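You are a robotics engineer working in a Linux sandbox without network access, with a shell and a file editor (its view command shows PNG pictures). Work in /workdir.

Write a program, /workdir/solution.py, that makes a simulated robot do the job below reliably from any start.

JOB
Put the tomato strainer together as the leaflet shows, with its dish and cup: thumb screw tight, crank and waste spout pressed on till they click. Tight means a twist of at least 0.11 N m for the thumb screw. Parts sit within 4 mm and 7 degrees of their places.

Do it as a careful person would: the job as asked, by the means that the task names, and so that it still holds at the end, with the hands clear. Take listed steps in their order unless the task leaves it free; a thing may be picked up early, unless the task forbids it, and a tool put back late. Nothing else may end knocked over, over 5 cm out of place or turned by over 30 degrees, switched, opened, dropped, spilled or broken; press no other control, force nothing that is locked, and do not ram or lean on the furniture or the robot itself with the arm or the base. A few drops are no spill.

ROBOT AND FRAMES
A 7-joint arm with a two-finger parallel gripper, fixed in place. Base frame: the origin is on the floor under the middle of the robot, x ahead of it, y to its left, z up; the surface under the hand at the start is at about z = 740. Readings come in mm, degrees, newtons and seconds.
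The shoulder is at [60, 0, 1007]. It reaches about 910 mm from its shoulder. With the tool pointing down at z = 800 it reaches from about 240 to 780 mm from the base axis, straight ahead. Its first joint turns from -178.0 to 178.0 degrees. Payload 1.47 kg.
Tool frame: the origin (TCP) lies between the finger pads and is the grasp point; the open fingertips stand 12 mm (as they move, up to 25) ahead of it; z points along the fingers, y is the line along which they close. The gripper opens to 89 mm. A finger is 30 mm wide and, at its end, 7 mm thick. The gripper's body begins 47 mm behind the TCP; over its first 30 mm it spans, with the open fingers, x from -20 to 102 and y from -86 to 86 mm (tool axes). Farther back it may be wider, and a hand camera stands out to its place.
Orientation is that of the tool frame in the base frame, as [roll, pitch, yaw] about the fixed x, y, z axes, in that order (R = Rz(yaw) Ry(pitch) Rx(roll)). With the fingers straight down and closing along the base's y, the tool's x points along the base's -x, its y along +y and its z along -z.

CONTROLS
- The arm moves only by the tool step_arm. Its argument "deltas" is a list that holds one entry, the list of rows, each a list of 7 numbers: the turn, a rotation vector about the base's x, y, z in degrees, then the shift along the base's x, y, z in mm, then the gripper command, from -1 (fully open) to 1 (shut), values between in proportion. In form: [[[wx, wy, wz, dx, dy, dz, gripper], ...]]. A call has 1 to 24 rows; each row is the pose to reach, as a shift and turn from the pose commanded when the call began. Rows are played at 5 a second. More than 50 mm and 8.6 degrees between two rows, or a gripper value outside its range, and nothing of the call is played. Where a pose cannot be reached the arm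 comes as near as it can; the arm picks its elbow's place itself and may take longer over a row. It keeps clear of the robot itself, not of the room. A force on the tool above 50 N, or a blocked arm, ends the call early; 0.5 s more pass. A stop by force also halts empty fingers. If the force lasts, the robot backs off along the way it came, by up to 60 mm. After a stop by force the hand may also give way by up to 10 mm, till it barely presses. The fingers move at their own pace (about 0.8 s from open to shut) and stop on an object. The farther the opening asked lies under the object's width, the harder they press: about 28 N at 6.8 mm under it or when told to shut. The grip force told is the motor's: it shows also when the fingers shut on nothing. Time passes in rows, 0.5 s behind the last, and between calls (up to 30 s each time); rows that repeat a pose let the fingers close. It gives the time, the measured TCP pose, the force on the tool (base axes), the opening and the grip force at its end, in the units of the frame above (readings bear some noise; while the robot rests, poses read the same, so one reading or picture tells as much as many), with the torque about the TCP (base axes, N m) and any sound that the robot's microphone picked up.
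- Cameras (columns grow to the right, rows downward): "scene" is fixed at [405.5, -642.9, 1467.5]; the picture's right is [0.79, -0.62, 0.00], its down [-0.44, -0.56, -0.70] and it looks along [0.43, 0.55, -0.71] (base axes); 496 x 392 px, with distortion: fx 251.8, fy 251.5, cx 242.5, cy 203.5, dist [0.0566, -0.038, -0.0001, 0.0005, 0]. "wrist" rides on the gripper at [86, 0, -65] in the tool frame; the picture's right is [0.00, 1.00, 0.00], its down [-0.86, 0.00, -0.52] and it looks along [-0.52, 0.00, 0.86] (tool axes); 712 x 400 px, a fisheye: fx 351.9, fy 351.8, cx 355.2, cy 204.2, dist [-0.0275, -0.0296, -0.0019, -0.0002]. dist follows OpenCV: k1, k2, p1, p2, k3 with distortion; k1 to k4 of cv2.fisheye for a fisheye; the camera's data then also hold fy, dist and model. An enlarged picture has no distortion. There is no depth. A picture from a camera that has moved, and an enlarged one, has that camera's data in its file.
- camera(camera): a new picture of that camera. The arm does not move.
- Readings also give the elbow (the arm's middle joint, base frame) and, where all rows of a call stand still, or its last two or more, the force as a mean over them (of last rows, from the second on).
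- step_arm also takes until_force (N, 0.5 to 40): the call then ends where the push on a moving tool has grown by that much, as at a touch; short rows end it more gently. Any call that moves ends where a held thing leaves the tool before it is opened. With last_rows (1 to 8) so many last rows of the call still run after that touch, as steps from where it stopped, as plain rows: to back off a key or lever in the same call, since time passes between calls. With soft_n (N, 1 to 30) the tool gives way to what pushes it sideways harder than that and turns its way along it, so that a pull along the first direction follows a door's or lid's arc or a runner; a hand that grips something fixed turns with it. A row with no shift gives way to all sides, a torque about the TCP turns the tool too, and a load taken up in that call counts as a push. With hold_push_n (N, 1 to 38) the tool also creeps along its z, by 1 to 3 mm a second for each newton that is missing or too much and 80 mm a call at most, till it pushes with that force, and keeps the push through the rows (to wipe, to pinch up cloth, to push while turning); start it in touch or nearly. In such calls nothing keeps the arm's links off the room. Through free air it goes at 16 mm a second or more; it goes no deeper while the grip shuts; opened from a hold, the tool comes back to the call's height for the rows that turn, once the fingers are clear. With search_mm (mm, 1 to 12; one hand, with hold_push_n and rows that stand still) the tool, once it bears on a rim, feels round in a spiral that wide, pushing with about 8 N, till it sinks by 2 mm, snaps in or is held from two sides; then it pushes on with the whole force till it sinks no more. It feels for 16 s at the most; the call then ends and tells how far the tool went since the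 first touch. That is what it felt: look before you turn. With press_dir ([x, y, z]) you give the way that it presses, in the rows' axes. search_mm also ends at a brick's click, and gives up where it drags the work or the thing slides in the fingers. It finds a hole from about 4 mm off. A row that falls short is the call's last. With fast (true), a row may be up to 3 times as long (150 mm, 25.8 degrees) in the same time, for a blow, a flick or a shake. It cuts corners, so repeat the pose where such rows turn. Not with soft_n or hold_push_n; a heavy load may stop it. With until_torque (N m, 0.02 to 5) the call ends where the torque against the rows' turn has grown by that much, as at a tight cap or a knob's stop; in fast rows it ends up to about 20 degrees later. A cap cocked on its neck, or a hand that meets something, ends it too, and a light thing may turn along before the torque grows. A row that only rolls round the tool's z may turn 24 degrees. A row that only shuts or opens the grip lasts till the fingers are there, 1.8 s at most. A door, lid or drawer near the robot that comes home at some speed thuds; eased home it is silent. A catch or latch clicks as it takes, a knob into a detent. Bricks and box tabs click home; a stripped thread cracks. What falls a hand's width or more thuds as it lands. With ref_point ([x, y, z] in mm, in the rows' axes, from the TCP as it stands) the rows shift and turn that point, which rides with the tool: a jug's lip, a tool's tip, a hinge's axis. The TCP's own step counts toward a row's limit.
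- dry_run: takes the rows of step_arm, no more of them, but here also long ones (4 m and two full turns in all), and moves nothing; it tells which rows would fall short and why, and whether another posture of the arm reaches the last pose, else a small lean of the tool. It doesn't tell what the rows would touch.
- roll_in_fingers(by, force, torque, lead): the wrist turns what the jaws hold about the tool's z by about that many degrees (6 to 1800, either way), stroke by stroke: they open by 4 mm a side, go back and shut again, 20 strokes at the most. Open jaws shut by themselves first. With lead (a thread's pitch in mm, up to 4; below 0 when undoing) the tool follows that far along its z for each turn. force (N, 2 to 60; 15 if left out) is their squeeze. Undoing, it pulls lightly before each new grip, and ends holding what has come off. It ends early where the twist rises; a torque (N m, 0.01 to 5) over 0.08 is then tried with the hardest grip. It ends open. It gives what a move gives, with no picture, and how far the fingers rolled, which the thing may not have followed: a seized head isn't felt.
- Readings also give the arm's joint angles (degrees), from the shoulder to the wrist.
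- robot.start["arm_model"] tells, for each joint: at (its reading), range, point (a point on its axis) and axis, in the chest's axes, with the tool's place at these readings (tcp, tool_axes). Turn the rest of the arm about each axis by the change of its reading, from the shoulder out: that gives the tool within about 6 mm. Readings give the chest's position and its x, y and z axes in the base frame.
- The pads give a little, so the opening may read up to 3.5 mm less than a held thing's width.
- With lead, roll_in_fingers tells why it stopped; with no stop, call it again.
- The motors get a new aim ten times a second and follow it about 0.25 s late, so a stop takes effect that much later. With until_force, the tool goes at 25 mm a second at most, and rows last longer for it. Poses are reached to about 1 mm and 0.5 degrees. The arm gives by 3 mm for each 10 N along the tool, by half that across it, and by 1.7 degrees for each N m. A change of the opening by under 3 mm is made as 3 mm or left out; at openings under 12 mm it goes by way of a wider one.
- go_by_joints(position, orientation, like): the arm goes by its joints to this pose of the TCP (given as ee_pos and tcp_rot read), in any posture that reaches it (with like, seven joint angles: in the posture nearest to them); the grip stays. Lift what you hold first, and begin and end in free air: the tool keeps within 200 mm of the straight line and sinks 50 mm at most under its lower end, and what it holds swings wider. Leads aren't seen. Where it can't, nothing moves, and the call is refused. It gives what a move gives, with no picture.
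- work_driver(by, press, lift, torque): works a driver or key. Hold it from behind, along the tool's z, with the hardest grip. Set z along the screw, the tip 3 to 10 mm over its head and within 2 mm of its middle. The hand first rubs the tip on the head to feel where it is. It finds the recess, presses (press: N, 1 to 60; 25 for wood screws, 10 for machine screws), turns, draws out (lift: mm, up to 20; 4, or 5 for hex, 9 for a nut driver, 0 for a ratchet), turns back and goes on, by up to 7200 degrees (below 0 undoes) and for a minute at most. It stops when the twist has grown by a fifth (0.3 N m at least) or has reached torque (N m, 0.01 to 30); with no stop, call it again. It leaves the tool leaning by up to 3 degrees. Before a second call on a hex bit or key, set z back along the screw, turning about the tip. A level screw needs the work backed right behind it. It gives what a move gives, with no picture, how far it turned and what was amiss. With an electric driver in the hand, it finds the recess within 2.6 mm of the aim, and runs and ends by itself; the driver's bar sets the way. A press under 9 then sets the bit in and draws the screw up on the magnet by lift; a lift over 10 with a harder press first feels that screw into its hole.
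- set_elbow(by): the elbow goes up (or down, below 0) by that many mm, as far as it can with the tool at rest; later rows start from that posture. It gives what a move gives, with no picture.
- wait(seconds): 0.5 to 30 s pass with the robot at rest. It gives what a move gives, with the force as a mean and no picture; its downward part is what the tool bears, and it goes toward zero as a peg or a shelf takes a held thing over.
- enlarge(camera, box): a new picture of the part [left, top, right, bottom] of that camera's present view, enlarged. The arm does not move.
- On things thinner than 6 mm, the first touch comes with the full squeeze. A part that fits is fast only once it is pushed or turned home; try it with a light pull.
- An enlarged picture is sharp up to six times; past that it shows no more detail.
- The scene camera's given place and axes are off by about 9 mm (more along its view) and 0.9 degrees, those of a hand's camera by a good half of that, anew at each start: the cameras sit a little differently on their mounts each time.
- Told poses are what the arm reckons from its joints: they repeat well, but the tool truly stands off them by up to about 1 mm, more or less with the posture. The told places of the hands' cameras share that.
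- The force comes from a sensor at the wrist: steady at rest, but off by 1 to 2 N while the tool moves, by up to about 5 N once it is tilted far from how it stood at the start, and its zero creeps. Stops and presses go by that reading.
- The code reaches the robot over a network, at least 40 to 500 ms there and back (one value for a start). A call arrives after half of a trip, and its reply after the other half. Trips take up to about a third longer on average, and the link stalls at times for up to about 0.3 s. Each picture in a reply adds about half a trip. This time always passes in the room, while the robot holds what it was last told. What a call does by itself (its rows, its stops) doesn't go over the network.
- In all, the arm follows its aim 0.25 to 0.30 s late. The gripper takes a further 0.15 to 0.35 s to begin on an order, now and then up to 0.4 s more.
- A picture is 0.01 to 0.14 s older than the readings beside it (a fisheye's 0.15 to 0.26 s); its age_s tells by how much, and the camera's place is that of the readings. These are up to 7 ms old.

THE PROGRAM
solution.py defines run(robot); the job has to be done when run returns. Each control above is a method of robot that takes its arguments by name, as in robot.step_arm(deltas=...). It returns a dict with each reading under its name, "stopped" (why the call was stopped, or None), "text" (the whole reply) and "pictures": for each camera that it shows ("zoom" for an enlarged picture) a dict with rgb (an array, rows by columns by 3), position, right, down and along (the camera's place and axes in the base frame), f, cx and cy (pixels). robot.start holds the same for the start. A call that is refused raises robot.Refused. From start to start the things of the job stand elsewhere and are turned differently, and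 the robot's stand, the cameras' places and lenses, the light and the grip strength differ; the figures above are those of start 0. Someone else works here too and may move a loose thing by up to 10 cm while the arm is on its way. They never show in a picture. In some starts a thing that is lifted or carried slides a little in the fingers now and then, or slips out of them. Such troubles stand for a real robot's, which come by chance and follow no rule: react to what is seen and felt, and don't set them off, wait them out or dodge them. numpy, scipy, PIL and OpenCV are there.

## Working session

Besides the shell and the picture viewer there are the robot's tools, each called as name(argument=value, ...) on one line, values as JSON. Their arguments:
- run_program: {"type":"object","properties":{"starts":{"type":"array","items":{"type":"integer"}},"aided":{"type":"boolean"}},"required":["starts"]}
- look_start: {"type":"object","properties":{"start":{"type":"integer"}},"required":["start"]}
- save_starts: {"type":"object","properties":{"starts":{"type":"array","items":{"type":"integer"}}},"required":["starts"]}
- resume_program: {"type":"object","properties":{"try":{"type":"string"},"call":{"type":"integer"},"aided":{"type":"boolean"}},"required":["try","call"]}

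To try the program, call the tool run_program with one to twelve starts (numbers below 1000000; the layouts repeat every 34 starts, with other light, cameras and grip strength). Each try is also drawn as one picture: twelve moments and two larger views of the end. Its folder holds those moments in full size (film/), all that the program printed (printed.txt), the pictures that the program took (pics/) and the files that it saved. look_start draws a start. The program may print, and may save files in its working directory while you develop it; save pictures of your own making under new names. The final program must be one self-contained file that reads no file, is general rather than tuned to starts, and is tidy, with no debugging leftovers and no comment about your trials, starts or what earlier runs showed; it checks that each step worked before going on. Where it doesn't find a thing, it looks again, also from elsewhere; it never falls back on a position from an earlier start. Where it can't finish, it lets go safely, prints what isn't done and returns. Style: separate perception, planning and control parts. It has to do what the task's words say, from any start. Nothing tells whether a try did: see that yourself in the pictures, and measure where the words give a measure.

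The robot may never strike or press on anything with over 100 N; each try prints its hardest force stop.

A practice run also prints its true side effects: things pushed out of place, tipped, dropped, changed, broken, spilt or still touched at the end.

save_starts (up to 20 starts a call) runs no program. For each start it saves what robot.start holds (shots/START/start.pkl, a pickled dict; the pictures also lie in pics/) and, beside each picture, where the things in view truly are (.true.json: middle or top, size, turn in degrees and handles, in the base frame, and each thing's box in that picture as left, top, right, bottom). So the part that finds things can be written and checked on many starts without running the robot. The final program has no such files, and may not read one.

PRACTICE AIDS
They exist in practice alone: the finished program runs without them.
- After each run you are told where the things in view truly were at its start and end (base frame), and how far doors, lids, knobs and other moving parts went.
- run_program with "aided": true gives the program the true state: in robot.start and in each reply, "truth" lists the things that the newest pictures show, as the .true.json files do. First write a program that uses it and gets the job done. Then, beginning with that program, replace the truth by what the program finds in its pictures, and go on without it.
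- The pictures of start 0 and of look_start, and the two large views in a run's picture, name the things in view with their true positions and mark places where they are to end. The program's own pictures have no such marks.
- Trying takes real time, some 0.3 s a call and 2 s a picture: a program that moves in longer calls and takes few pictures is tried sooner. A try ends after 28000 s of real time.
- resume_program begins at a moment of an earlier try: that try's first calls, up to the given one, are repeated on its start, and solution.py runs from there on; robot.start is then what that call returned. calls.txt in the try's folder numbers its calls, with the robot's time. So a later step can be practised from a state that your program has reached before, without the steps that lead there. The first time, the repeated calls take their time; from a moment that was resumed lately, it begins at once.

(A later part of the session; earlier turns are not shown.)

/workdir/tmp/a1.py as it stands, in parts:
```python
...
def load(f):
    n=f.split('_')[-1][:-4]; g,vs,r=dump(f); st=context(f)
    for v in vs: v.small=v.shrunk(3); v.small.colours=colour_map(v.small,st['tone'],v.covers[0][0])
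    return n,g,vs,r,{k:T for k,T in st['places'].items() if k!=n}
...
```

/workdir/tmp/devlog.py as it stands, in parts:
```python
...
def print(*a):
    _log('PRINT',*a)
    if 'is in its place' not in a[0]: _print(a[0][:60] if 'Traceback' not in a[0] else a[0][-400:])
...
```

View /workdir/runs/046_start106/film.png

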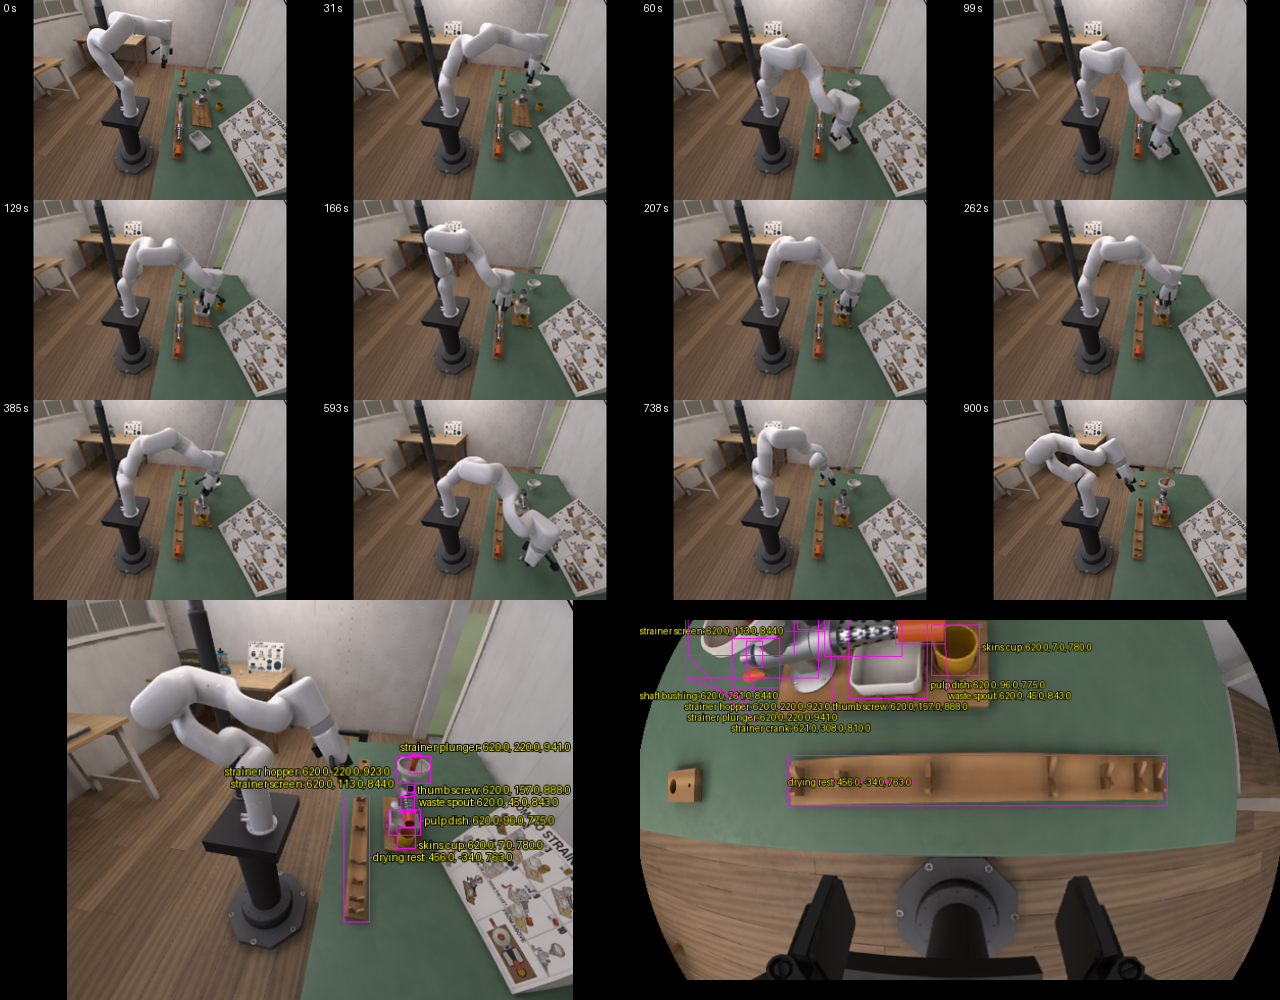

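```bash
cd /workdir && grep -h -E "roll|tighten" runs/046_start10[3469]/log.txt | cut -c1-330; python3 - <<'EOF'
import pickle,glob
for f in sorted(glob.glob('/workdir/shots/*/start.pkl'),key=lambda f:int(f.split('/')[-2])):
    s=pickle.load(open(f,'rb')); print(f.split('/')[-2],s['chest position'],s['ee_pos'],s['tcp_rot'],s['arm_model'].get('tcp') if isinstance(s['arm_model'],dict) else '',s['finger_gap'])
EOF
```

```text
[156 360s]    roll ['fingers rolled: 1070.0'] [669.6 106.6 922.2]
[157 423s]    roll ['fingers rolled: 900.0'] [670.1 107.2 921. ]
[158 457s]    roll_in_fingers the twist at the wrist rose to the torque asked for [] F [ 0.1  0.2 -0.2] gap 36.8
[158 457s]    roll ['fingers rolled: 182.0'] [670.6 107.1 919.7]
[167 469s]   tighten True
[166 396s]    roll ['fingers rolled: 1080.0'] [619.  156.8 921.2]
[167 457s]    roll ['fingers rolled: 880.0'] [619.3 157.4 919.7]
[168 490s]    roll_in_fingers the twist at the wrist rose to the torque asked for [] F [0.  0.  0.4] gap 36.4
[168 490s]    roll ['fingers rolled: 184.0'] [620.  157.5 919.3]
[178 504s]   tighten True
[186 385s]    roll ['fingers rolled: 1080.0'] [620.1 156.7 923.7]
[187 446s]    roll ['fingers rolled: 880.0'] [620.3 156.9 922.2]
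[188 481s]    roll_in_fingers the twist at the wrist rose to the torque asked for [] F [-0.4  0.3 -0.3] gap 37.2
[188 481s]    roll ['fingers rolled: 183.0'] [620.  156.7 922.2]
[199 499s]   tighten True
[141 249s]   tighten False
[174 367s]    roll ['fingers rolled: 1070.0'] [669.7  56.8 923.1]
[175 429s]    roll ['fingers rolled: 900.0'] [668.9  57.5 920.9]
[176 462s]    roll_in_fingers the twist at the wrist rose to the torque asked for [] F [0.4 0.1 0.7] gap 36.8
[176 462s]    roll ['fingers rolled: 184.0'] [669.8  56.6 920.4]
[186 474s]   tighten True
0 [0.0, -0.1, 1007.0] [391.6, -16.0, 1048.4] [180.0, 0.0, -180.0] [391.3, -15.9, 41.3] 88.8
1 [-0.1, 0.1, 1007.2] [406.9, -123.9, 1065.9] [-180.0, 0.1, 179.9] [406.9, -123.8, 58.8] 88.9
2 [-0.2, -0.2, 1007.0] [428.0, -113.1, 1115.0] [179.8, 0.1, -179.9] [428.2, -113.0, 107.9] 88.7
3 [0.1, -0.1, 1006.9] [475.7, 242.1, 1135.6] [-179.9, 0.0, 179.9] [475.6, 242.2, 128.7] 88.8
4 [-0.0, 0.1, 1006.9] [371.2, -143.9, 1082.6] [180.0, 0.0, 179.9] [371.3, -143.7, 75.7] 88.8
5 [-0.0, -0.2, 1006.9] [430.8, 14.1, 1146.8] [-180.0, -0.1, 179.9] [430.7, 14.2, 139.8] 88.8
6 [0.1, 0.1, 1006.8] [468.1, 228.2, 1126.8] [-180.0, 0.0, 179.9] [468.0, 228.4, 119.6] 88.9
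7 [0.0, 0.0, 1007.1] [428.7, 182.6, 1077.2] [-180.0, 0.2, 179.9] [428.5, 182.8, 70.0] 88.7
8 [0.1, 0.0, 1007.0] [183.8, 309.1, 1057.3] [-180.0, 0.0, -180.0] [183.6, 309.1, 50.3] 88.8
9 [0.1, 0.1, 1007.1] [427.1, -211.5, 1107.1] [-180.0, 0.0, 179.9] [427.1, -211.4, 100.2] 88.7
10 [0.1, -0.1, 1006.9] [361.0, 152.1, 1143.1] [-180.0, 0.0, 180.0] [360.7, 152.3, 136.1] 88.9
11 [-0.0, 0.0, 1006.8] [389.9, 36.8, 1062.5] [-180.0, 0.0, 179.9] [389.9, 37.0, 55.5] 88.8
12 [0.1, 0.0, 1007.0] [204.2, 380.5, 1149.2] [-180.0, 0.0, -180.0] [204.3, 380.4, 142.3] 88.7
13 [0.0, 0.0, 1007.0] [153.8, 341.8, 1111.4] [179.9, 0.0, 179.9] [153.8, 341.9, 104.6] 88.7
14 [-0.1, 0.1, 1007.0] [395.9, 357.7, 1098.3] [-180.0, 0.0, -180.0] [396.0, 358.1, 91.2] 88.8
15 [-0.2, 0.1, 1006.9] [431.0, 257.3, 1108.1] [179.9, 0.1, 180.0] [430.9, 257.6, 101.0] 88.8
16 [-0.1, 0.1, 1007.0] [350.4, 302.5, 1118.7] [180.0, 0.0, -180.0] [350.4, 302.5, 111.7] 88.9
17 [-0.1, -0.0, 1007.1] [333.0, 321.4, 1125.0] [-180.0, 0.0, -180.0] [332.8, 321.4, 117.8] 88.8
18 [-0.2, -0.1, 1007.0] [394.1, 71.7, 1135.0] [180.0, 0.0, 179.9] [394.2, 71.9, 128.3] 88.8
19 [0.1, 0.0, 1007.0] [228.1, 384.5, 1073.9] [180.0, 0.0, 179.9] [228.1, 384.8, 67.0] 88.8
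```

```bash
cd /workdir && cat build.sh && ./build.sh && wc -l solution.py && python3 -m pyflakes solution.py 2>&1 | head; grep -n -E "truth|pickle|open\(|start [0-9]|trial|debug|TODO" solution.py; awk 'length>120' solution.py; sed -n 1,215p src/10_shapes.py; cp -r src src_bak31
```

```text
#!/bin/bash
# usage: build.sh [extra files appended]
cd /workdir; cat src/*.py "$@" > solution.py; python3 -m py_compile solution.py
2450 solution.py
python3.13: No module named pyflakes
# =============================================================================
# Models: solids, the parts, the stand
# =============================================================================

class Lathe:
    """Solid of revolution about its z; profile is a closed list of (r, z)."""

    def __init__(self, colour, profile, place=None, smooth=()):
        self.colour = colour
        self.profile = np.array(profile, float)
        self.place = pose() if place is None else place
        self.faces = [(a, b) for a, b in zip(self.profile, np.roll(self.profile, -1, 0))
                      if a[0] > 0 or b[0] > 0]
        self.creases = [p for i, p in enumerate(self.profile) if p[0] > 0 and i not in smooth]

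    @staticmethod
    def ring(r, z, count):
        a = np.arange(count) * 2 * np.pi / count
        return np.column_stack([r * np.cos(a), r * np.sin(a), np.full(count, z)])

    def edges(self, eye, spacing):
        """Points and tangents of the creases, and of the outline seen from the eye."""
        points, tangents = [], []
        for r, z in self.creases:
            ring = self.ring(r, z, max(10, int(2 * np.pi * r / spacing)))
            points.append(ring)
            tangents.append(np.cross(Z, ring))
        for (r0, z0), (r1, z1) in self.faces:
            if z1 - z0 < 1:
                continue
            cosine = (r0 + (r1 - r0) / (z1 - z0) * (eye[2] - z0)) / max(np.hypot(*eye[:2]), 1e-6)
            if abs(cosine) >= 1:
                continue
            for side in (-1, 1):
                out = bearing(heading(eye) + side * np.degrees(np.arccos(cosine)))
                line = sample_line(r0 * out + z0 * Z, r1 * out + z1 * Z, spacing / 2)
                points.append(line[0])
                tangents.append(line[1])
        return np.vstack(points), np.vstack(tangents)

    def hides(self, points, rays):
        hidden = np.zeros(len(points), bool)
        p, d = points[:, :2], rays[:, :2]
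        with np.errstate(divide='ignore', invalid='ignore'):
            for (r0, z0), (r1, z1) in self.faces:
                if z0 == z1:
                    s = (z0 - points[:, 2]) / rays[:, 2]
                    r = np.linalg.norm(p + d * s[:, None], axis=1)
                    hidden |= (s > 0) & (r > min(r0, r1)) & (r < max(r0, r1))
                    continue
                slope = (r1 - r0) / (z1 - z0)
                r, dr = r0 + slope * (points[:, 2] - z0), slope * rays[:, 2]
                a, b, c = (d * d).sum(1) - dr * dr, (p * d).sum(1) - r * dr, (p * p).sum(1) - r * r
                root = np.sqrt(b * b - a * c)
                for s in ((-b - root) / a, (-b + root) / a):
                    z = points[:, 2] + s * rays[:, 2]
                    hidden |= (s > 0) & (z > min(z0, z1)) & (z < max(z0, z1))
        return hidden

    def lumps(self):
        """Point sets whose convex hulls make up the solid's outer form."""
        return [np.vstack([self.ring(*a, 20), self.ring(*b, 20)]) for a, b in self.faces if b[1] > a[1]]

    def distance(self, points):
        """Distance of points from the surface, below zero inside."""
        flat = np.column_stack([np.hypot(points[:, 0], points[:, 1]), points[:, 2]])
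        nearest = np.full(len(points), np.inf)
        inside = np.zeros(len(points), bool)
        for a, b in self.faces:
            t = np.clip((flat - a) @ (b - a) / ((b - a) @ (b - a)), 0, 1)
            nearest = np.minimum(nearest, np.linalg.norm(flat - a - t[:, None] * (b - a), axis=1))
            if a[1] != b[1]:
                t = (flat[:, 1] - a[1]) / (b[1] - a[1])
                inside ^= (t >= 0) & (t < 1) & (flat[:, 0] < a[0] + t * (b[0] - a[0]))
        return np.where(inside, -nearest, nearest)


class Block:
    """Box between two corners, with its upright edges rounded; with a wall, an open tray."""
    FOOT, RIM = 5.0, 0.6  # a tray is rounded: its outline is that far above its bottom, and below its top

    def __init__(self, colour, low, high, place=None, corner=0.0, wall=0.0):
        self.colour, self.corner, self.wall = colour, corner, wall
        low, high = np.array(low, float), np.array(high, float)
        self.half = (high - low) / 2
        self.place = (pose() if place is None else place) @ pose((low + high) / 2)

    def loop(self, z, inset=0.0):
        radius = max(self.corner - inset, 0.0)
        arc = (0, 30, 60, 90) if radius else (0,)
        reach = self.half * (1, 1, 0) - (radius + inset) * (X + Y)
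        return np.array([reach * np.sign(bearing(q + 45)) + radius * bearing(q + a) + z * Z
                         for q in (0, 90, 180, 270) for a in arc])

    def edges(self, eye, spacing):
        top, bottom = self.loop(self.half[2]), self.loop(-self.half[2])
        lines = [] if self.corner else list(zip(top, bottom))
        if self.wall:
            inner, foot = self.loop(self.half[2], self.wall), self.loop(self.FOOT - self.half[2], self.RIM)
            for i in range(len(top)):
                faces_eye = np.cross(top[i] - top[i - 1], Z) @ (eye - top[i]) > 0
                lines += [(loop[i - 1], loop[i]) for loop in ((inner, foot) if faces_eye else (top - Z * self.RIM,))]
        else:
            lines += [(loop[i - 1], loop[i]) for loop in (top, bottom) for i in range(len(top))]
        points, tangents = zip(*(sample_line(a, b, spacing) for a, b in lines))
        return np.vstack(points), np.vstack(tangents)

    def hides(self, points, rays):
        half = self.half - 0.3 * self.corner * (X + Y) - Z * self.wall / 2
        with np.errstate(divide='ignore', invalid='ignore'):
            a, b = (-half - points) / rays, (half - points) / rays
            enter, leave = np.minimum(a, b).max(1), np.maximum(a, b).min(1)
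            hidden = leave > np.maximum(enter, 0)
            if self.wall:
                hidden &= (points + rays * np.maximum(enter, 0)[:, None])[:, 2] < half[2] - 1
        return hidden

    def lumps(self):
        return [np.vstack([self.loop(self.half[2]), self.loop(-self.half[2], self.wall)])]

    def distance(self, points):
        q = np.abs(points[:, :2]) - self.half[:2] + self.corner
        side = np.linalg.norm(np.maximum(q, 0), axis=1) + np.minimum(q.max(1), 0) - self.corner
        q = np.column_stack([side, np.abs(points[:, 2]) - self.half[2]])
        outer = np.linalg.norm(np.maximum(q, 0), axis=1) + np.minimum(q.max(1), 0)
        if not self.wall:
            return outer
        return np.maximum(outer, np.minimum(-side - self.wall, points[:, 2] + self.half[2] - self.wall))


class Coil:
    """Round bead wound about z; stations lists (z, outer radius) for each half turn."""

    def __init__(self, colour, stations, bead):
        self.colour, self.bead, self.place = colour, bead, pose()
        stations = np.array(stations, float)
        steps = np.arange(len(stations))
        t = np.arange(0, steps[-1] + 1e-6, 1 / 18)
        r = np.interp(t, steps, stations[:, 1]) - bead
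        self.path = np.column_stack([r * np.cos(np.pi * t), -r * np.sin(np.pi * t),
                                     np.interp(t, steps, stations[:, 0])])

    def edges(self, eye, spacing):
        tangents = np.gradient(self.path, axis=0)
        out = self.bead * unit(np.cross(tangents, eye - self.path))
        return np.vstack([self.path + out, self.path - out]), np.vstack([tangents, tangents])

    def hides(self, points, rays):
        along = rays @ self.path.T - (points * rays).sum(1)[:, None]
        square = (points ** 2).sum(1)[:, None] + (self.path ** 2).sum(1) - 2 * points @ self.path.T
        return ((along > 0) & (square - along ** 2 < (0.9 * self.bead) ** 2)).any(1)

    def lumps(self):
        ball = self.bead * np.vstack([np.eye(3), -np.eye(3)])
        return [(self.path[i:i + 7:3, None] + ball).reshape(-1, 3) for i in range(0, len(self.path) - 1, 6)]

    def distance(self, points):
        return np.linalg.norm(points[:, None] - self.path[::3], axis=2).min(1) - self.bead


def sample_line(a, b, spacing):
    count = max(1, int(norm(b - a) / spacing))
    t = (np.arange(count)[:, None] + 0.5) / count
    return a + t * (b - a), np.tile(b - a, (count, 1))


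class Shape:
    """A thing made of solids, whose edges are known to within exact_to."""

    def __init__(self, *solids, exact_to=0.45):
        self.solids, self.exact_to = solids, exact_to
        self.lumps = [(s.colour, apply(s.place, lump)) for s in solids for lump in s.lumps()]
        self.points = np.vstack([lump for _, lump in self.lumps])
        self.lump_centres = np.array([lump.mean(0) for _, lump in self.lumps])
        self.round = not any(isinstance(s, Block) for s in solids)
        self.centre = (self.points.min(0) + self.points.max(0)) / 2
        self.radius = float(np.linalg.norm(self.points - self.centre, axis=1).max())

    def edges(self, T, eye, spacing):
        """Points and tangents, in the base frame, of the edges that the eye sees."""
        points, tangents = [], []
        for solid in self.solids:
            place = T @ solid.place
            p, t = solid.edges(apply(inverse(place), eye), spacing)
            points.append(apply(place, p))
            tangents.append(unit(t) @ place[:3, :3].T)
        points, tangents = np.vstack(points), np.vstack(tangents)
        seen = ~self.hides(T, points, eye)
        return points[seen], tangents[seen]

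    def hides(self, T, points, eye):
        """Which of the points the thing, at T, hides from the eye."""
        rays = unit(eye - points)
        hidden = np.zeros(len(points), bool)
        for solid in self.solids:
            place = T @ solid.place
            hidden |= solid.hides(apply(inverse(place), points + 0.8 * rays), rays @ place[:3, :3])
        return hidden

    def skin(self, spacing):
        """Points all over the outer form, about that far apart."""
        points = []
        for _, lump in self.lumps:
            a, b = np.split(lump, 2)
            loops = [a + t * (b - a) for t in np.linspace(0, 1, int(norm(b[0] - a[0]) / spacing) + 2)]
            for loop in loops + [(loop + loop.mean(0)) / 2 for loop in (a, b)]:
                for p, q in zip(loop, np.roll(loop, -1, 0)):
                    points.append(np.linspace(p, q, int(norm(q - p) / spacing) + 1, endpoint=False))
        points = np.vstack(points)
        return points[np.unique(np.round(points / (0.5 * spacing)), axis=0, return_index=True)[1]]

    def distance(self, T, points):
        return np.min([s.distance(apply(inverse(T @ s.place), points)) for s in self.solids], axis=0)
```

run_program(starts=[20,21,22,23,24,25,26,27,28,29,30,31])

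```text
start 20: the program ran to its end; ended at 1269 s after 520 calls; force stops 0; side effects: none; picture: runs/047_start20/film.png
truly, at the start (base frame, mm): pulp dish middle [681.0, -332.0, 761.0], turned 58.0 degrees; skins cup middle [674.0, -179.0, 766.0], turned 3.0 degrees; strainer auger middle [498.0, 104.0, 787.0], turned -94.0 degrees; strainer screen middle [484.0, -109.0, 786.0], turned -94.0 degrees; shaft bushing middle [508.0, 261.0, 786.0], turned -94.0 degrees; strainer hopper middle [754.0, 403.0, 784.0], turned 176.0 degrees; strainer plunger middle [585.0, 225.0, 804.0], turned -15.0 degrees; thumb screw middle [451.0, 551.0, 752.0], turned 55.0 degrees; strainer crank middle [520.0, 357.0, 751.0], turned -162.0 degrees; waste spout middle [476.0, -234.0, 786.0], turned -120.0 degrees; drying rest middle [491.0, 8.0, 763.0], turned -94.0 degrees
truly, at the end (base frame, mm): pulp dish middle [670.0, 96.0, 775.0], turned 90.0 degrees; skins cup middle [670.0, 8.0, 780.0], turned -72.0 degrees; strainer screen middle [670.0, 113.0, 844.0], turned 169.0 degrees; shaft bushing middle [670.0, 261.0, 844.0], turned 179.0 degrees; strainer hopper middle [670.0, 220.0, 923.0], turned -169.0 degrees; strainer plunger middle [585.0, 225.0, 804.0], turned -15.0 degrees; thumb screw middle [670.0, 157.0, 888.0], turned -92.0 degrees; strainer crank middle [671.0, 308.0, 810.0], turned 178.0 degrees; waste spout middle [671.0, 45.0, 843.0], turned 120.0 degrees; drying rest middle [492.0, 8.0, 763.0], turned -94.0 degrees
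The dish is in its place.
The cup is in its place.
The auger is in its place.
The screen is in its place.
Trouble with the screw: there is no way to grip the screw.
The screw is in its place.
The bushing is in its place.
The crank is in its place.
The spout is in its place.
The hopper is in its place.
Trouble with the plunger: the plunger is not where it was.
Trouble with the plunger: the plunger is not where it was.
Trouble with the plunger: the plunger is not where it was.
Trouble with the plunger: the plunger is not where it was.
Trouble with the plunger: the plunger is not where it was.
Trouble with the plunger: the plunger is not where it was.
Trouble with the plunger: the plunger is not where it was.
Trouble with the plunger: the plunger is not where it was.
Not done: plunger.

start 21: the program ran to its end; ended at 969 s after 416 calls; force stops 0; side effects: none; picture: runs/047_start21/film.png
truly, at the start (base frame, mm): pulp dish middle [606.0, -243.0, 761.0], turned 155.0 degrees; skins cup middle [625.0, -107.0, 766.0], turned -52.0 degrees; strainer auger middle [394.0, 45.0, 787.0], turned -90.0 degrees; strainer screen middle [396.0, -168.0, 786.0], turned -90.0 degrees; shaft bushing middle [394.0, 203.0, 786.0], turned -90.0 degrees; strainer hopper middle [764.0, 354.0, 784.0], turned -5.0 degrees; strainer plunger middle [488.0, 417.0, 804.0], turned 110.0 degrees; thumb screw middle [463.0, 613.0, 752.0], turned 75.0 degrees; strainer crank middle [394.0, 317.0, 751.0], turned -173.0 degrees; waste spout middle [396.0, -293.0, 786.0], turned -116.0 degrees; peg block middle [400.0, 522.0, 752.0], turned -90.0 degrees
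truly, at the end (base frame, mm): pulp dish middle [571.0, 96.0, 775.0], turned 90.0 degrees; skins cup middle [570.0, 8.0, 780.0], turned 14.0 degrees; strainer screen middle [570.0, 113.0, 844.0], turned 3.0 degrees; shaft bushing middle [570.0, 261.0, 844.0], turned 1.0 degrees; strainer hopper middle [569.0, 220.0, 923.0], turned -50.0 degrees; strainer plunger middle [570.0, 220.0, 941.0], turned 86.0 degrees; thumb screw middle [570.0, 157.0, 888.0], turned -132.0 degrees; strainer crank middle [570.0, 308.0, 810.0], turned 3.0 degrees; waste spout middle [571.0, 45.0, 843.0], turned 4.0 degrees; drying rest middle [395.0, -51.0, 763.0], turned -90.0 degrees
The dish is in its place.
The cup is in its place.
The auger is in its place.
Trouble with the screen: the screen slipped out of the fingers.
The screen is in its place.
Trouble with the screw: the fingers missed the screw.
The screw is in its place.
The bushing is in its place.
The crank is in its place.
The spout is in its place.
The hopper is in its place.
The plunger is in its place.
The strainer is put together.

start 22: the program ran to its end; ended at 484 s after 250 calls; force stops 0; side effects: none; picture: runs/047_start22/film.png
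truly, at the start (base frame, mm): pulp dish middle [691.0, -155.0, 761.0], turned -7.0 degrees; skins cup middle [583.0, -217.0, 766.0], turned -43.0 degrees; strainer auger middle [440.0, 144.0, 787.0], turned -96.0 degrees; strainer screen middle [417.0, -68.0, 786.0], turned -96.0 degrees; shaft bushing middle [457.0, 301.0, 786.0], turned -96.0 degrees; strainer hopper middle [625.0, 509.0, 784.0], turned 170.0 degrees; strainer plunger middle [560.0, 401.0, 804.0], turned -76.0 degrees; thumb screw middle [652.0, 351.0, 752.0], turned -106.0 degrees; strainer crank middle [475.0, 408.0, 751.0], turned -180.0 degrees; waste spout middle [403.0, -193.0, 786.0], turned -123.0 degrees; drying rest middle [429.0, 48.0, 763.0], turned -96.0 degrees
truly, at the end (base frame, mm): pulp dish middle [620.0, 145.0, 775.0], turned -90.0 degrees; skins cup middle [620.0, 57.0, 780.0], turned 69.0 degrees; strainer auger middle [620.0, 229.0, 844.0], turned -4.0 degrees; strainer screen middle [620.0, 164.0, 843.0], turned 73.0 degrees; shaft bushing middle [457.0, 301.0, 786.0], turned -75.0 degrees; strainer hopper middle [625.0, 509.0, 784.0], turned 170.0 degrees; strainer plunger middle [560.0, 401.0, 804.0], turned -76.0 degrees; thumb screw middle [652.0, 351.0, 752.0], turned -106.0 degrees; strainer crank middle [475.0, 408.0, 751.0], turned -180.0 degrees; waste spout middle [403.0, -193.0, 786.0], turned -97.0 degrees; drying rest middle [429.0, 48.0, 763.0], turned -96.0 degrees
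The dish is in its place.
Trouble with the cup: the cup is not where it was.
The cup is in its place.
The auger is in its place.
The screen is in its place.
Trouble with the screw: there is no way to grip the screw.
Trouble with the screw: there is no way to grip the screw.
Trouble with the screw: there is no way to grip the screw.
Trouble with the screw: there is no way to grip the screw.
Trouble with the screw: there is no way to grip the screw.
Trouble with the screw: there is no way to grip the screw.
Trouble with the screw: there is no way to grip the screw.
Trouble with the screw: there is no way to grip the screw.
Not done: screw, bushing, crank, spout, hopper, plunger.

start 23: the program ran to its end; ended at 791 s after 366 calls; force stops 0; side effects: none; picture: runs/047_start23/film.png
truly, at the start (base frame, mm): pulp dish middle [619.0, -193.0, 761.0], turned 69.0 degrees; skins cup middle [556.0, -66.0, 766.0], turned 52.0 degrees; strainer auger middle [368.0, 146.0, 787.0], turned -86.0 degrees; strainer screen middle [385.0, -67.0, 786.0], turned -85.0 degrees; shaft bushing middle [356.0, 304.0, 786.0], turned -86.0 degrees; strainer hopper middle [584.0, 490.0, 784.0], turned 160.0 degrees; strainer plunger middle [476.0, 364.0, 804.0], turned -178.0 degrees; thumb screw middle [727.0, 283.0, 752.0], turned 147.0 degrees; strainer crank middle [377.0, 408.0, 751.0], turned 153.0 degrees; waste spout middle [395.0, -191.0, 786.0], turned -112.0 degrees; drying rest middle [376.0, 50.0, 763.0], turned -86.0 degrees
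truly, at the end (base frame, mm): pulp dish middle [570.0, 146.0, 775.0], turned 89.0 degrees; skins cup middle [570.0, 57.0, 780.0], turned 126.0 degrees; strainer screen middle [570.0, 163.0, 844.0], turned 11.0 degrees; shaft bushing middle [570.0, 311.0, 844.0], turned 2.0 degrees; strainer hopper middle [571.0, 269.0, 923.0], turned 94.0 degrees; strainer plunger middle [571.0, 269.0, 941.0], turned -153.0 degrees; thumb screw middle [570.0, 207.0, 888.0], turned -43.0 degrees; strainer crank middle [570.0, 358.0, 810.0], turned 176.0 degrees; waste spout middle [570.0, 95.0, 844.0], turned 44.0 degrees; drying rest middle [376.0, 50.0, 763.0], turned -86.0 degrees
The dish is in its place.
The cup is in its place.
The auger is in its place.
The screen is in its place.
The screw is in its place.
The bushing is in its place.
The crank is in its place.
The spout is in its place.
The hopper is in its place.
The plunger is in its place.
The strainer is put together.

start 24: the program ran to its end; ended at 718 s after 322 calls; force stops 0; side effects: none; picture: runs/047_start24/film.png
truly, at the start (base frame, mm): pulp dish middle [637.0, -203.0, 761.0], turned 129.0 degrees; skins cup middle [679.0, -337.0, 766.0], turned -90.0 degrees; strainer auger middle [456.0, 77.0, 787.0], turned -87.0 degrees; strainer screen middle [467.0, -136.0, 786.0], turned -87.0 degrees; shaft bushing middle [447.0, 235.0, 786.0], turned -87.0 degrees; strainer hopper middle [758.0, 411.0, 784.0], turned -119.0 degrees; strainer plunger middle [585.0, 553.0, 804.0], turned 106.0 degrees; thumb screw middle [374.0, 207.0, 752.0], turned 48.0 degrees; strainer crank middle [441.0, 332.0, 751.0], turned 173.0 degrees; waste spout middle [473.0, -261.0, 786.0],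 turned -113.0 degrees; drying rest middle [461.0, -19.0, 763.0], turned -87.0 degrees
truly, at the end (base frame, mm): pulp dish middle [621.0, 46.0, 775.0], turned 90.0 degrees; skins cup middle [621.0, -42.0, 780.0], turned -108.0 degrees; strainer screen middle [620.0, 63.0, 844.0], turned 166.0 degrees; shaft bushing middle [620.0, 211.0, 844.0], turned 178.0 degrees; strainer hopper middle [620.0, 170.0, 923.0], turned -166.0 degrees; strainer plunger middle [621.0, 169.0, 941.0], turned 65.0 degrees; thumb screw middle [620.0, 107.0, 888.0], turned -75.0 degrees; strainer crank middle [620.0, 258.0, 810.0], turned 176.0 degrees; waste spout middle [620.0, -5.0, 844.0], turned 14.0 degrees; drying rest middle [461.0, -19.0, 763.0], turned -87.0 degrees
The dish is in its place.
The cup is in its place.
The auger is in its place.
The screen is in its place.
The screw is in its place.
The bushing is in its place.
The crank is in its place.
The spout is in its place.
The hopper is in its place.
The plunger is in its place.
The strainer is put together.

start 25: the program ran to its end; ended at 746 s after 347 calls; force stops 0; side effects: none; picture: runs/047_start25/film.png
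truly, at the start (base frame, mm): pulp dish middle [634.0, -264.0, 761.0], turned 72.0 degrees; skins cup middle [615.0, -144.0, 766.0], turned -133.0 degrees; strainer auger middle [431.0, 108.0, 787.0], turned -95.0 degrees; strainer screen middle [413.0, -105.0, 786.0], turned -95.0 degrees; shaft bushing middle [445.0, 265.0, 786.0], turned -95.0 degrees; strainer hopper middle [794.0, 413.0, 784.0], turned -21.0 degrees; strainer plunger middle [540.0, 563.0, 804.0], turned -13.0 degrees; thumb screw middle [471.0, 430.0, 752.0], turned 4.0 degrees; strainer crank middle [573.0, 411.0, 751.0], turned -163.0 degrees; waste spout middle [402.0, -229.0, 786.0], turned -121.0 degrees; drying rest middle [423.0, 12.0, 763.0], turned -95.0 degrees
truly, at the end (base frame, mm): pulp dish middle [620.0, 146.0, 775.0], turned 90.0 degrees; skins cup middle [621.0, 58.0, 780.0], turned -76.0 degrees; strainer screen middle [620.0, 163.0, 844.0], turned 172.0 degrees; shaft bushing middle [620.0, 311.0, 844.0], turned 0.0 degrees; strainer hopper middle [621.0, 270.0, 923.0], turned -13.0 degrees; strainer plunger middle [622.0, 269.0, 941.0], turned -44.0 degrees; thumb screw middle [620.0, 207.0, 888.0], turned -73.0 degrees; strainer crank middle [621.0, 358.0, 810.0], turned 179.0 degrees; waste spout middle [620.0, 95.0, 843.0], turned 143.0 degrees; drying rest middle [423.0, 12.0, 763.0], turned -95.0 degrees
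The dish is in its place.
The cup is in its place.
The auger is in its place.
The screen is in its place.
The screw is in its place.
The bushing is in its place.
The crank is in its place.
The spout is in its place.
The hopper is in its place.
The plunger is in its place.
The strainer is put together.

start 26: the program ran to its end; ended at 834 s after 344 calls; force stops 0; side effects: none; picture: runs/047_start26/film.png
truly, at the start (base frame, mm): pulp dish middle [589.0, -378.0, 761.0], turned 51.0 degrees; skins cup middle [655.0, -220.0, 766.0], turned 69.0 degrees; strainer auger middle [432.0, 87.0, 787.0], turned -95.0 degrees; strainer screen middle [414.0, -126.0, 786.0], turned -95.0 degrees; shaft bushing middle [445.0, 244.0, 786.0], turned -95.0 degrees; strainer hopper middle [576.0, 301.0, 784.0], turned 12.0 degrees; strainer plunger middle [634.0, 506.0, 804.0], turned 124.0 degrees; thumb screw middle [583.0, 442.0, 752.0], turned 26.0 degrees; strainer crank middle [370.0, 339.0, 751.0], turned 175.0 degrees; waste spout middle [403.0, -251.0, 786.0], turned -121.0 degrees; drying rest middle [424.0, -9.0, 763.0], turned -95.0 degrees
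truly, at the end (base frame, mm): pulp dish middle [569.0, 45.0, 775.0], turned 90.0 degrees; skins cup middle [570.0, -42.0, 780.0], turned -178.0 degrees; strainer screen middle [570.0, 63.0, 844.0], turned 170.0 degrees; shaft bushing middle [570.0, 211.0, 844.0], turned 124.0 degrees; strainer hopper middle [569.0, 170.0, 923.0], turned 10.0 degrees; strainer plunger middle [569.0, 170.0, 941.0], turned 101.0 degrees; thumb screw middle [570.0, 107.0, 888.0], turned -58.0 degrees; strainer crank middle [571.0, 258.0, 810.0], turned 178.0 degrees; waste spout middle [570.0, -5.0, 843.0], turned 45.0 degrees; drying rest middle [424.0, -9.0, 763.0], turned -95.0 degrees
The dish is in its place.
The cup is in its place.
The auger is in its place.
The screen is in its place.
The screw is in its place.
The bushing is in its place.
The crank is in its place.
The spout is in its place.
The hopper is in its place.
The plunger is in its place.
The strainer is put together.

start 27: the program ran to its end; ended at 1104 s after 449 calls; force stops 0; side effects: none; picture: runs/047_start27/film.png
truly, at the start (base frame, mm): pulp dish middle [750.0, -160.0, 761.0], turned 153.0 degrees; skins cup middle [829.0, 170.0, 766.0], turned -162.0 degrees; strainer auger middle [536.0, 38.0, 787.0], turned -88.0 degrees; strainer screen middle [544.0, -175.0, 786.0], turned -88.0 degrees; shaft bushing middle [531.0, 196.0, 786.0], turned -88.0 degrees; strainer hopper middle [777.0, 322.0, 784.0], turned 158.0 degrees; strainer plunger middle [612.0, 340.0, 804.0], turned 99.0 degrees; thumb screw middle [597.0, 504.0, 752.0], turned -63.0 degrees; strainer crank middle [524.0, 373.0, 751.0], turned -172.0 degrees; waste spout middle [548.0, -300.0, 786.0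], turned -114.0 degrees; peg block middle [500.0, 522.0, 752.0], turned -90.0 degrees
truly, at the end (base frame, mm): pulp dish middle [670.0, 96.0, 775.0], turned -90.0 degrees; skins cup middle [671.0, 7.0, 780.0], turned 132.0 degrees; strainer screen middle [670.0, 113.0, 844.0], turned 9.0 degrees; shaft bushing middle [670.0, 261.0, 844.0], turned 134.0 degrees; strainer hopper middle [670.0, 220.0, 923.0], turned 161.0 degrees; strainer plunger middle [669.0, 220.0, 941.0], turned 92.0 degrees; thumb screw middle [670.0, 157.0, 888.0], turned -98.0 degrees; strainer crank middle [670.0, 308.0, 810.0], turned 8.0 degrees; waste spout middle [670.0, 45.0, 843.0], turned 7.0 degrees; drying rest middle [541.0, -58.0, 763.0], turned -88.0 degrees
The dish is in its place.
The cup is in its place.
The auger is in its place.
Trouble with the screen: the screen slipped out of the fingers.
The screen is in its place.
Trouble with the screw: there is no way to grip the screw.
The screw is in its place.
The bushing is in its place.
The crank is in its place.
The spout is in its place.
The hopper is in its place.
The plunger is in its place.
The strainer is put together.

start 28: the program ran to its end; ended at 829 s after 376 calls; force stops 0; side effects: none; picture: runs/047_start28/film.png
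truly, at the start (base frame, mm): pulp dish middle [540.0, -179.0, 761.0], turned 55.0 degrees; skins cup middle [530.0, -390.0, 766.0], turned 86.0 degrees; strainer auger middle [399.0, 140.0, 787.0], turned -88.0 degrees; strainer screen middle [409.0, -74.0, 786.0], turned -87.0 degrees; shaft bushing middle [392.0, 297.0, 786.0], turned -88.0 degrees; strainer hopper middle [588.0, 428.0, 784.0], turned -149.0 degrees; strainer plunger middle [650.0, 560.0, 804.0], turned -93.0 degrees; thumb screw middle [408.0, 636.0, 752.0], turned -167.0 degrees; strainer crank middle [372.0, 395.0, 751.0], turned 171.0 degrees; waste spout middle [414.0, -199.0, 786.0], turned -114.0 degrees; drying rest middle [404.0, 44.0, 763.0], turned -87.0 degrees
truly, at the end (base frame, mm): pulp dish middle [570.0, 96.0, 775.0], turned 90.0 degrees; skins cup middle [571.0, 7.0, 780.0], turned 45.0 degrees; strainer screen middle [570.0, 113.0, 844.0], turned 172.0 degrees; shaft bushing middle [570.0, 262.0, 844.0], turned 0.0 degrees; strainer hopper middle [570.0, 220.0, 923.0], turned -159.0 degrees; strainer plunger middle [570.0, 220.0, 941.0], turned -119.0 degrees; thumb screw middle [570.0, 157.0, 888.0], turned 165.0 degrees; strainer crank middle [570.0, 308.0, 810.0], turned 3.0 degrees; waste spout middle [570.0, 45.0, 843.0], turned 137.0 degrees; drying rest middle [403.0, 44.0, 763.0], turned -87.0 degrees
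The dish is in its place.
Trouble with the cup: the fingers missed the cup.
The cup is in its place.
The auger is in its place.
The screen is in its place.
The screw is in its place.
The bushing is in its place.
The crank is in its place.
The spout is in its place.
The hopper is in its place.
The plunger is in its place.
The strainer is put together.

start 29: the program ran to its end; ended at 844 s after 340 calls; force stops 0; side effects: none; picture: runs/047_start29/film.png
truly, at the start (base frame, mm): pulp dish middle [554.0, -193.0, 761.0], turned -164.0 degrees; skins cup middle [682.0, -180.0, 766.0], turned 4.0 degrees; strainer auger middle [399.0, -23.0, 787.0], turned -83.0 degrees; strainer screen middle [425.0, -235.0, 786.0], turned -83.0 degrees; shaft bushing middle [380.0, 134.0, 786.0], turned -83.0 degrees; strainer hopper middle [581.0, 291.0, 784.0], turned -42.0 degrees; strainer plunger middle [341.0, 491.0, 804.0], turned 158.0 degrees; thumb screw middle [420.0, 235.0, 752.0], turned -10.0 degrees; strainer crank middle [429.0, 349.0, 751.0], turned -167.0 degrees; waste spout middle [441.0, -359.0, 786.0], turned -109.0 degrees; drying rest middle [411.0, -118.0, 763.0], turned -83.0 degrees
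truly, at the end (base frame, mm): pulp dish middle [570.0, 46.0, 775.0], turned 90.0 degrees; skins cup middle [570.0, -42.0, 780.0], turned 127.0 degrees; strainer screen middle [570.0, 63.0, 844.0], turned 172.0 degrees; shaft bushing middle [570.0, 211.0, 844.0], turned 1.0 degrees; strainer hopper middle [569.0, 170.0, 923.0], turned -69.0 degrees; strainer plunger middle [570.0, 170.0, 941.0], turned 136.0 degrees; thumb screw middle [570.0, 107.0, 888.0], turned -59.0 degrees; strainer crank middle [570.0, 258.0, 810.0], turned 4.0 degrees; waste spout middle [571.0, -5.0, 843.0], turned 147.0 degrees; drying rest middle [411.0, -118.0, 763.0], turned -83.0 degrees
The dish is in its place.
The cup is in its place.
The auger is in its place.
The screen is in its place.
The screw is in its place.
The bushing is in its place.
The crank is in its place.
The spout is in its place.
The hopper is in its place.
The plunger is in its place.
The strainer is put together.

start 30: the program ran to its end; ended at 804 s after 387 calls; force stops 0; side effects: none; picture: runs/047_start30/film.png
truly, at the start (base frame, mm): pulp dish middle [351.0, -468.0, 761.0], turned 128.0 degrees; skins cup middle [583.0, -359.0, 766.0], turned 65.0 degrees; strainer auger middle [396.0, -120.0, 787.0], turned -131.0 degrees; strainer screen middle [255.0, -281.0, 786.0], turned -131.0 degrees; shaft bushing middle [500.0, -1.0, 786.0], turned -131.0 degrees; strainer hopper middle [792.0, -67.0, 784.0], turned 153.0 degrees; strainer plunger middle [884.0, 23.0, 804.0], turned 108.0 degrees; thumb screw middle [830.0, 86.0, 752.0], turned -30.0 degrees; strainer crank middle [584.0, 48.0, 751.0], turned 121.0 degrees; waste spout middle [173.0, -375.0, 786.0],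 turned -158.0 degrees; peg block middle [723.0, 157.0, 752.0], turned -135.0 degrees
truly, at the end (base frame, mm): pulp dish middle [542.0, -265.0, 775.0], turned 45.0 degrees; skins cup middle [480.0, -327.0, 780.0], turned 150.0 degrees; strainer screen middle [554.0, -252.0, 844.0], turned 123.0 degrees; shaft bushing middle [659.0, -147.0, 844.0], turned -43.0 degrees; strainer hopper middle [630.0, -177.0, 923.0], turned 71.0 degrees; strainer plunger middle [630.0, -177.0, 941.0], turned 87.0 degrees; thumb screw middle [585.0, -221.0, 888.0], turned -104.0 degrees; strainer crank middle [692.0, -115.0, 810.0], turned 130.0 degrees; waste spout middle [507.0, -301.0, 843.0], turned 74.0 degrees; drying rest middle [333.0, -193.0, 763.0], turned -131.0 degrees
The dish is in its place.
The cup is in its place.
The auger is in its place.
Trouble with the screen: the screen is not where it was.
The screen is in its place.
The screw is in its place.
The bushing is in its place.
The crank is in its place.
The spout is in its place.
The hopper is in its place.
The plunger is in its place.
The strainer is put together.

start 31: the program ran to its end; ended at 923 s after 373 calls; force stops 0; side effects: none; picture: runs/047_start31/film.png
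truly, at the start (base frame, mm): pulp dish middle [651.0, -304.0, 761.0], turned -80.0 degrees; skins cup middle [530.0, -208.0, 766.0], turned -91.0 degrees; strainer auger middle [428.0, -39.0, 787.0], turned -86.0 degrees; strainer screen middle [443.0, -252.0, 786.0], turned -86.0 degrees; shaft bushing middle [416.0, 118.0, 786.0], turned -86.0 degrees; strainer hopper middle [648.0, 317.0, 784.0], turned -136.0 degrees; strainer plunger middle [511.0, 581.0, 804.0], turned -9.0 degrees; thumb screw middle [592.0, 460.0, 752.0], turned -87.0 degrees; strainer crank middle [485.0, 294.0, 751.0], turned -164.0 degrees; waste spout middle [452.0, -377.0, 786.0], turned -112.0 degrees; drying rest middle [435.0, -135.0, 763.0], turned -86.0 degrees
truly, at the end (base frame, mm): pulp dish middle [621.0, -5.0, 775.0], turned -91.0 degrees; skins cup middle [620.0, -92.0, 780.0], turned -120.0 degrees; strainer screen middle [620.0, 13.0, 844.0], turned 170.0 degrees; shaft bushing middle [620.0, 161.0, 844.0], turned 3.0 degrees; strainer hopper middle [620.0, 120.0, 923.0], turned -28.0 degrees; strainer plunger middle [620.0, 120.0, 941.0], turned -47.0 degrees; thumb screw middle [620.0, 57.0, 888.0], turned -116.0 degrees; strainer crank middle [620.0, 208.0, 810.0], turned 165.0 degrees; waste spout middle [620.0, -55.0, 843.0], turned 79.0 degrees; drying rest middle [435.0, -135.0, 763.0], turned -86.0 degrees
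The dish is in its place.
The cup is in its place.
The auger is in its place.
The screen is in its place.
The screw is in its place.
Trouble with the hopper: the fingers missed the hopper.
The bushing is in its place.
The crank is in its place.
The spout is in its place.
The hopper is in its place.
The plunger is in its place.
The strainer is put together.
```

```bash
cd /workdir; ls; wc -l src/*; cat build.sh
```

```text
__pycache__
build.sh
pics
runs
shots
solution.py
src
src_bak25
src_bak26
src_bak27
src_bak28
src_bak29
src_bak30
src_bak31
src_old1
start0
tmp
   116 src/00_head.py
   215 src/10_shapes.py
    89 src/15_parts.py
   143 src/17_arm.py
   125 src/18_steps.py
   192 src/20_view.py
   302 src/25_find.py
    61 src/30_paths.py
    92 src/32_room.py
   111 src/33_route.py
   214 src/35_plan.py
    87 src/40_arm.py
    56 src/45_eyes.py
   211 src/50_hand.py
   436 src/60_job.py
  2450 total
#!/bin/bash
# usage: build.sh [extra files appended]
cd /workdir; cat src/*.py "$@" > solution.py; python3 -m py_compile solution.py
```

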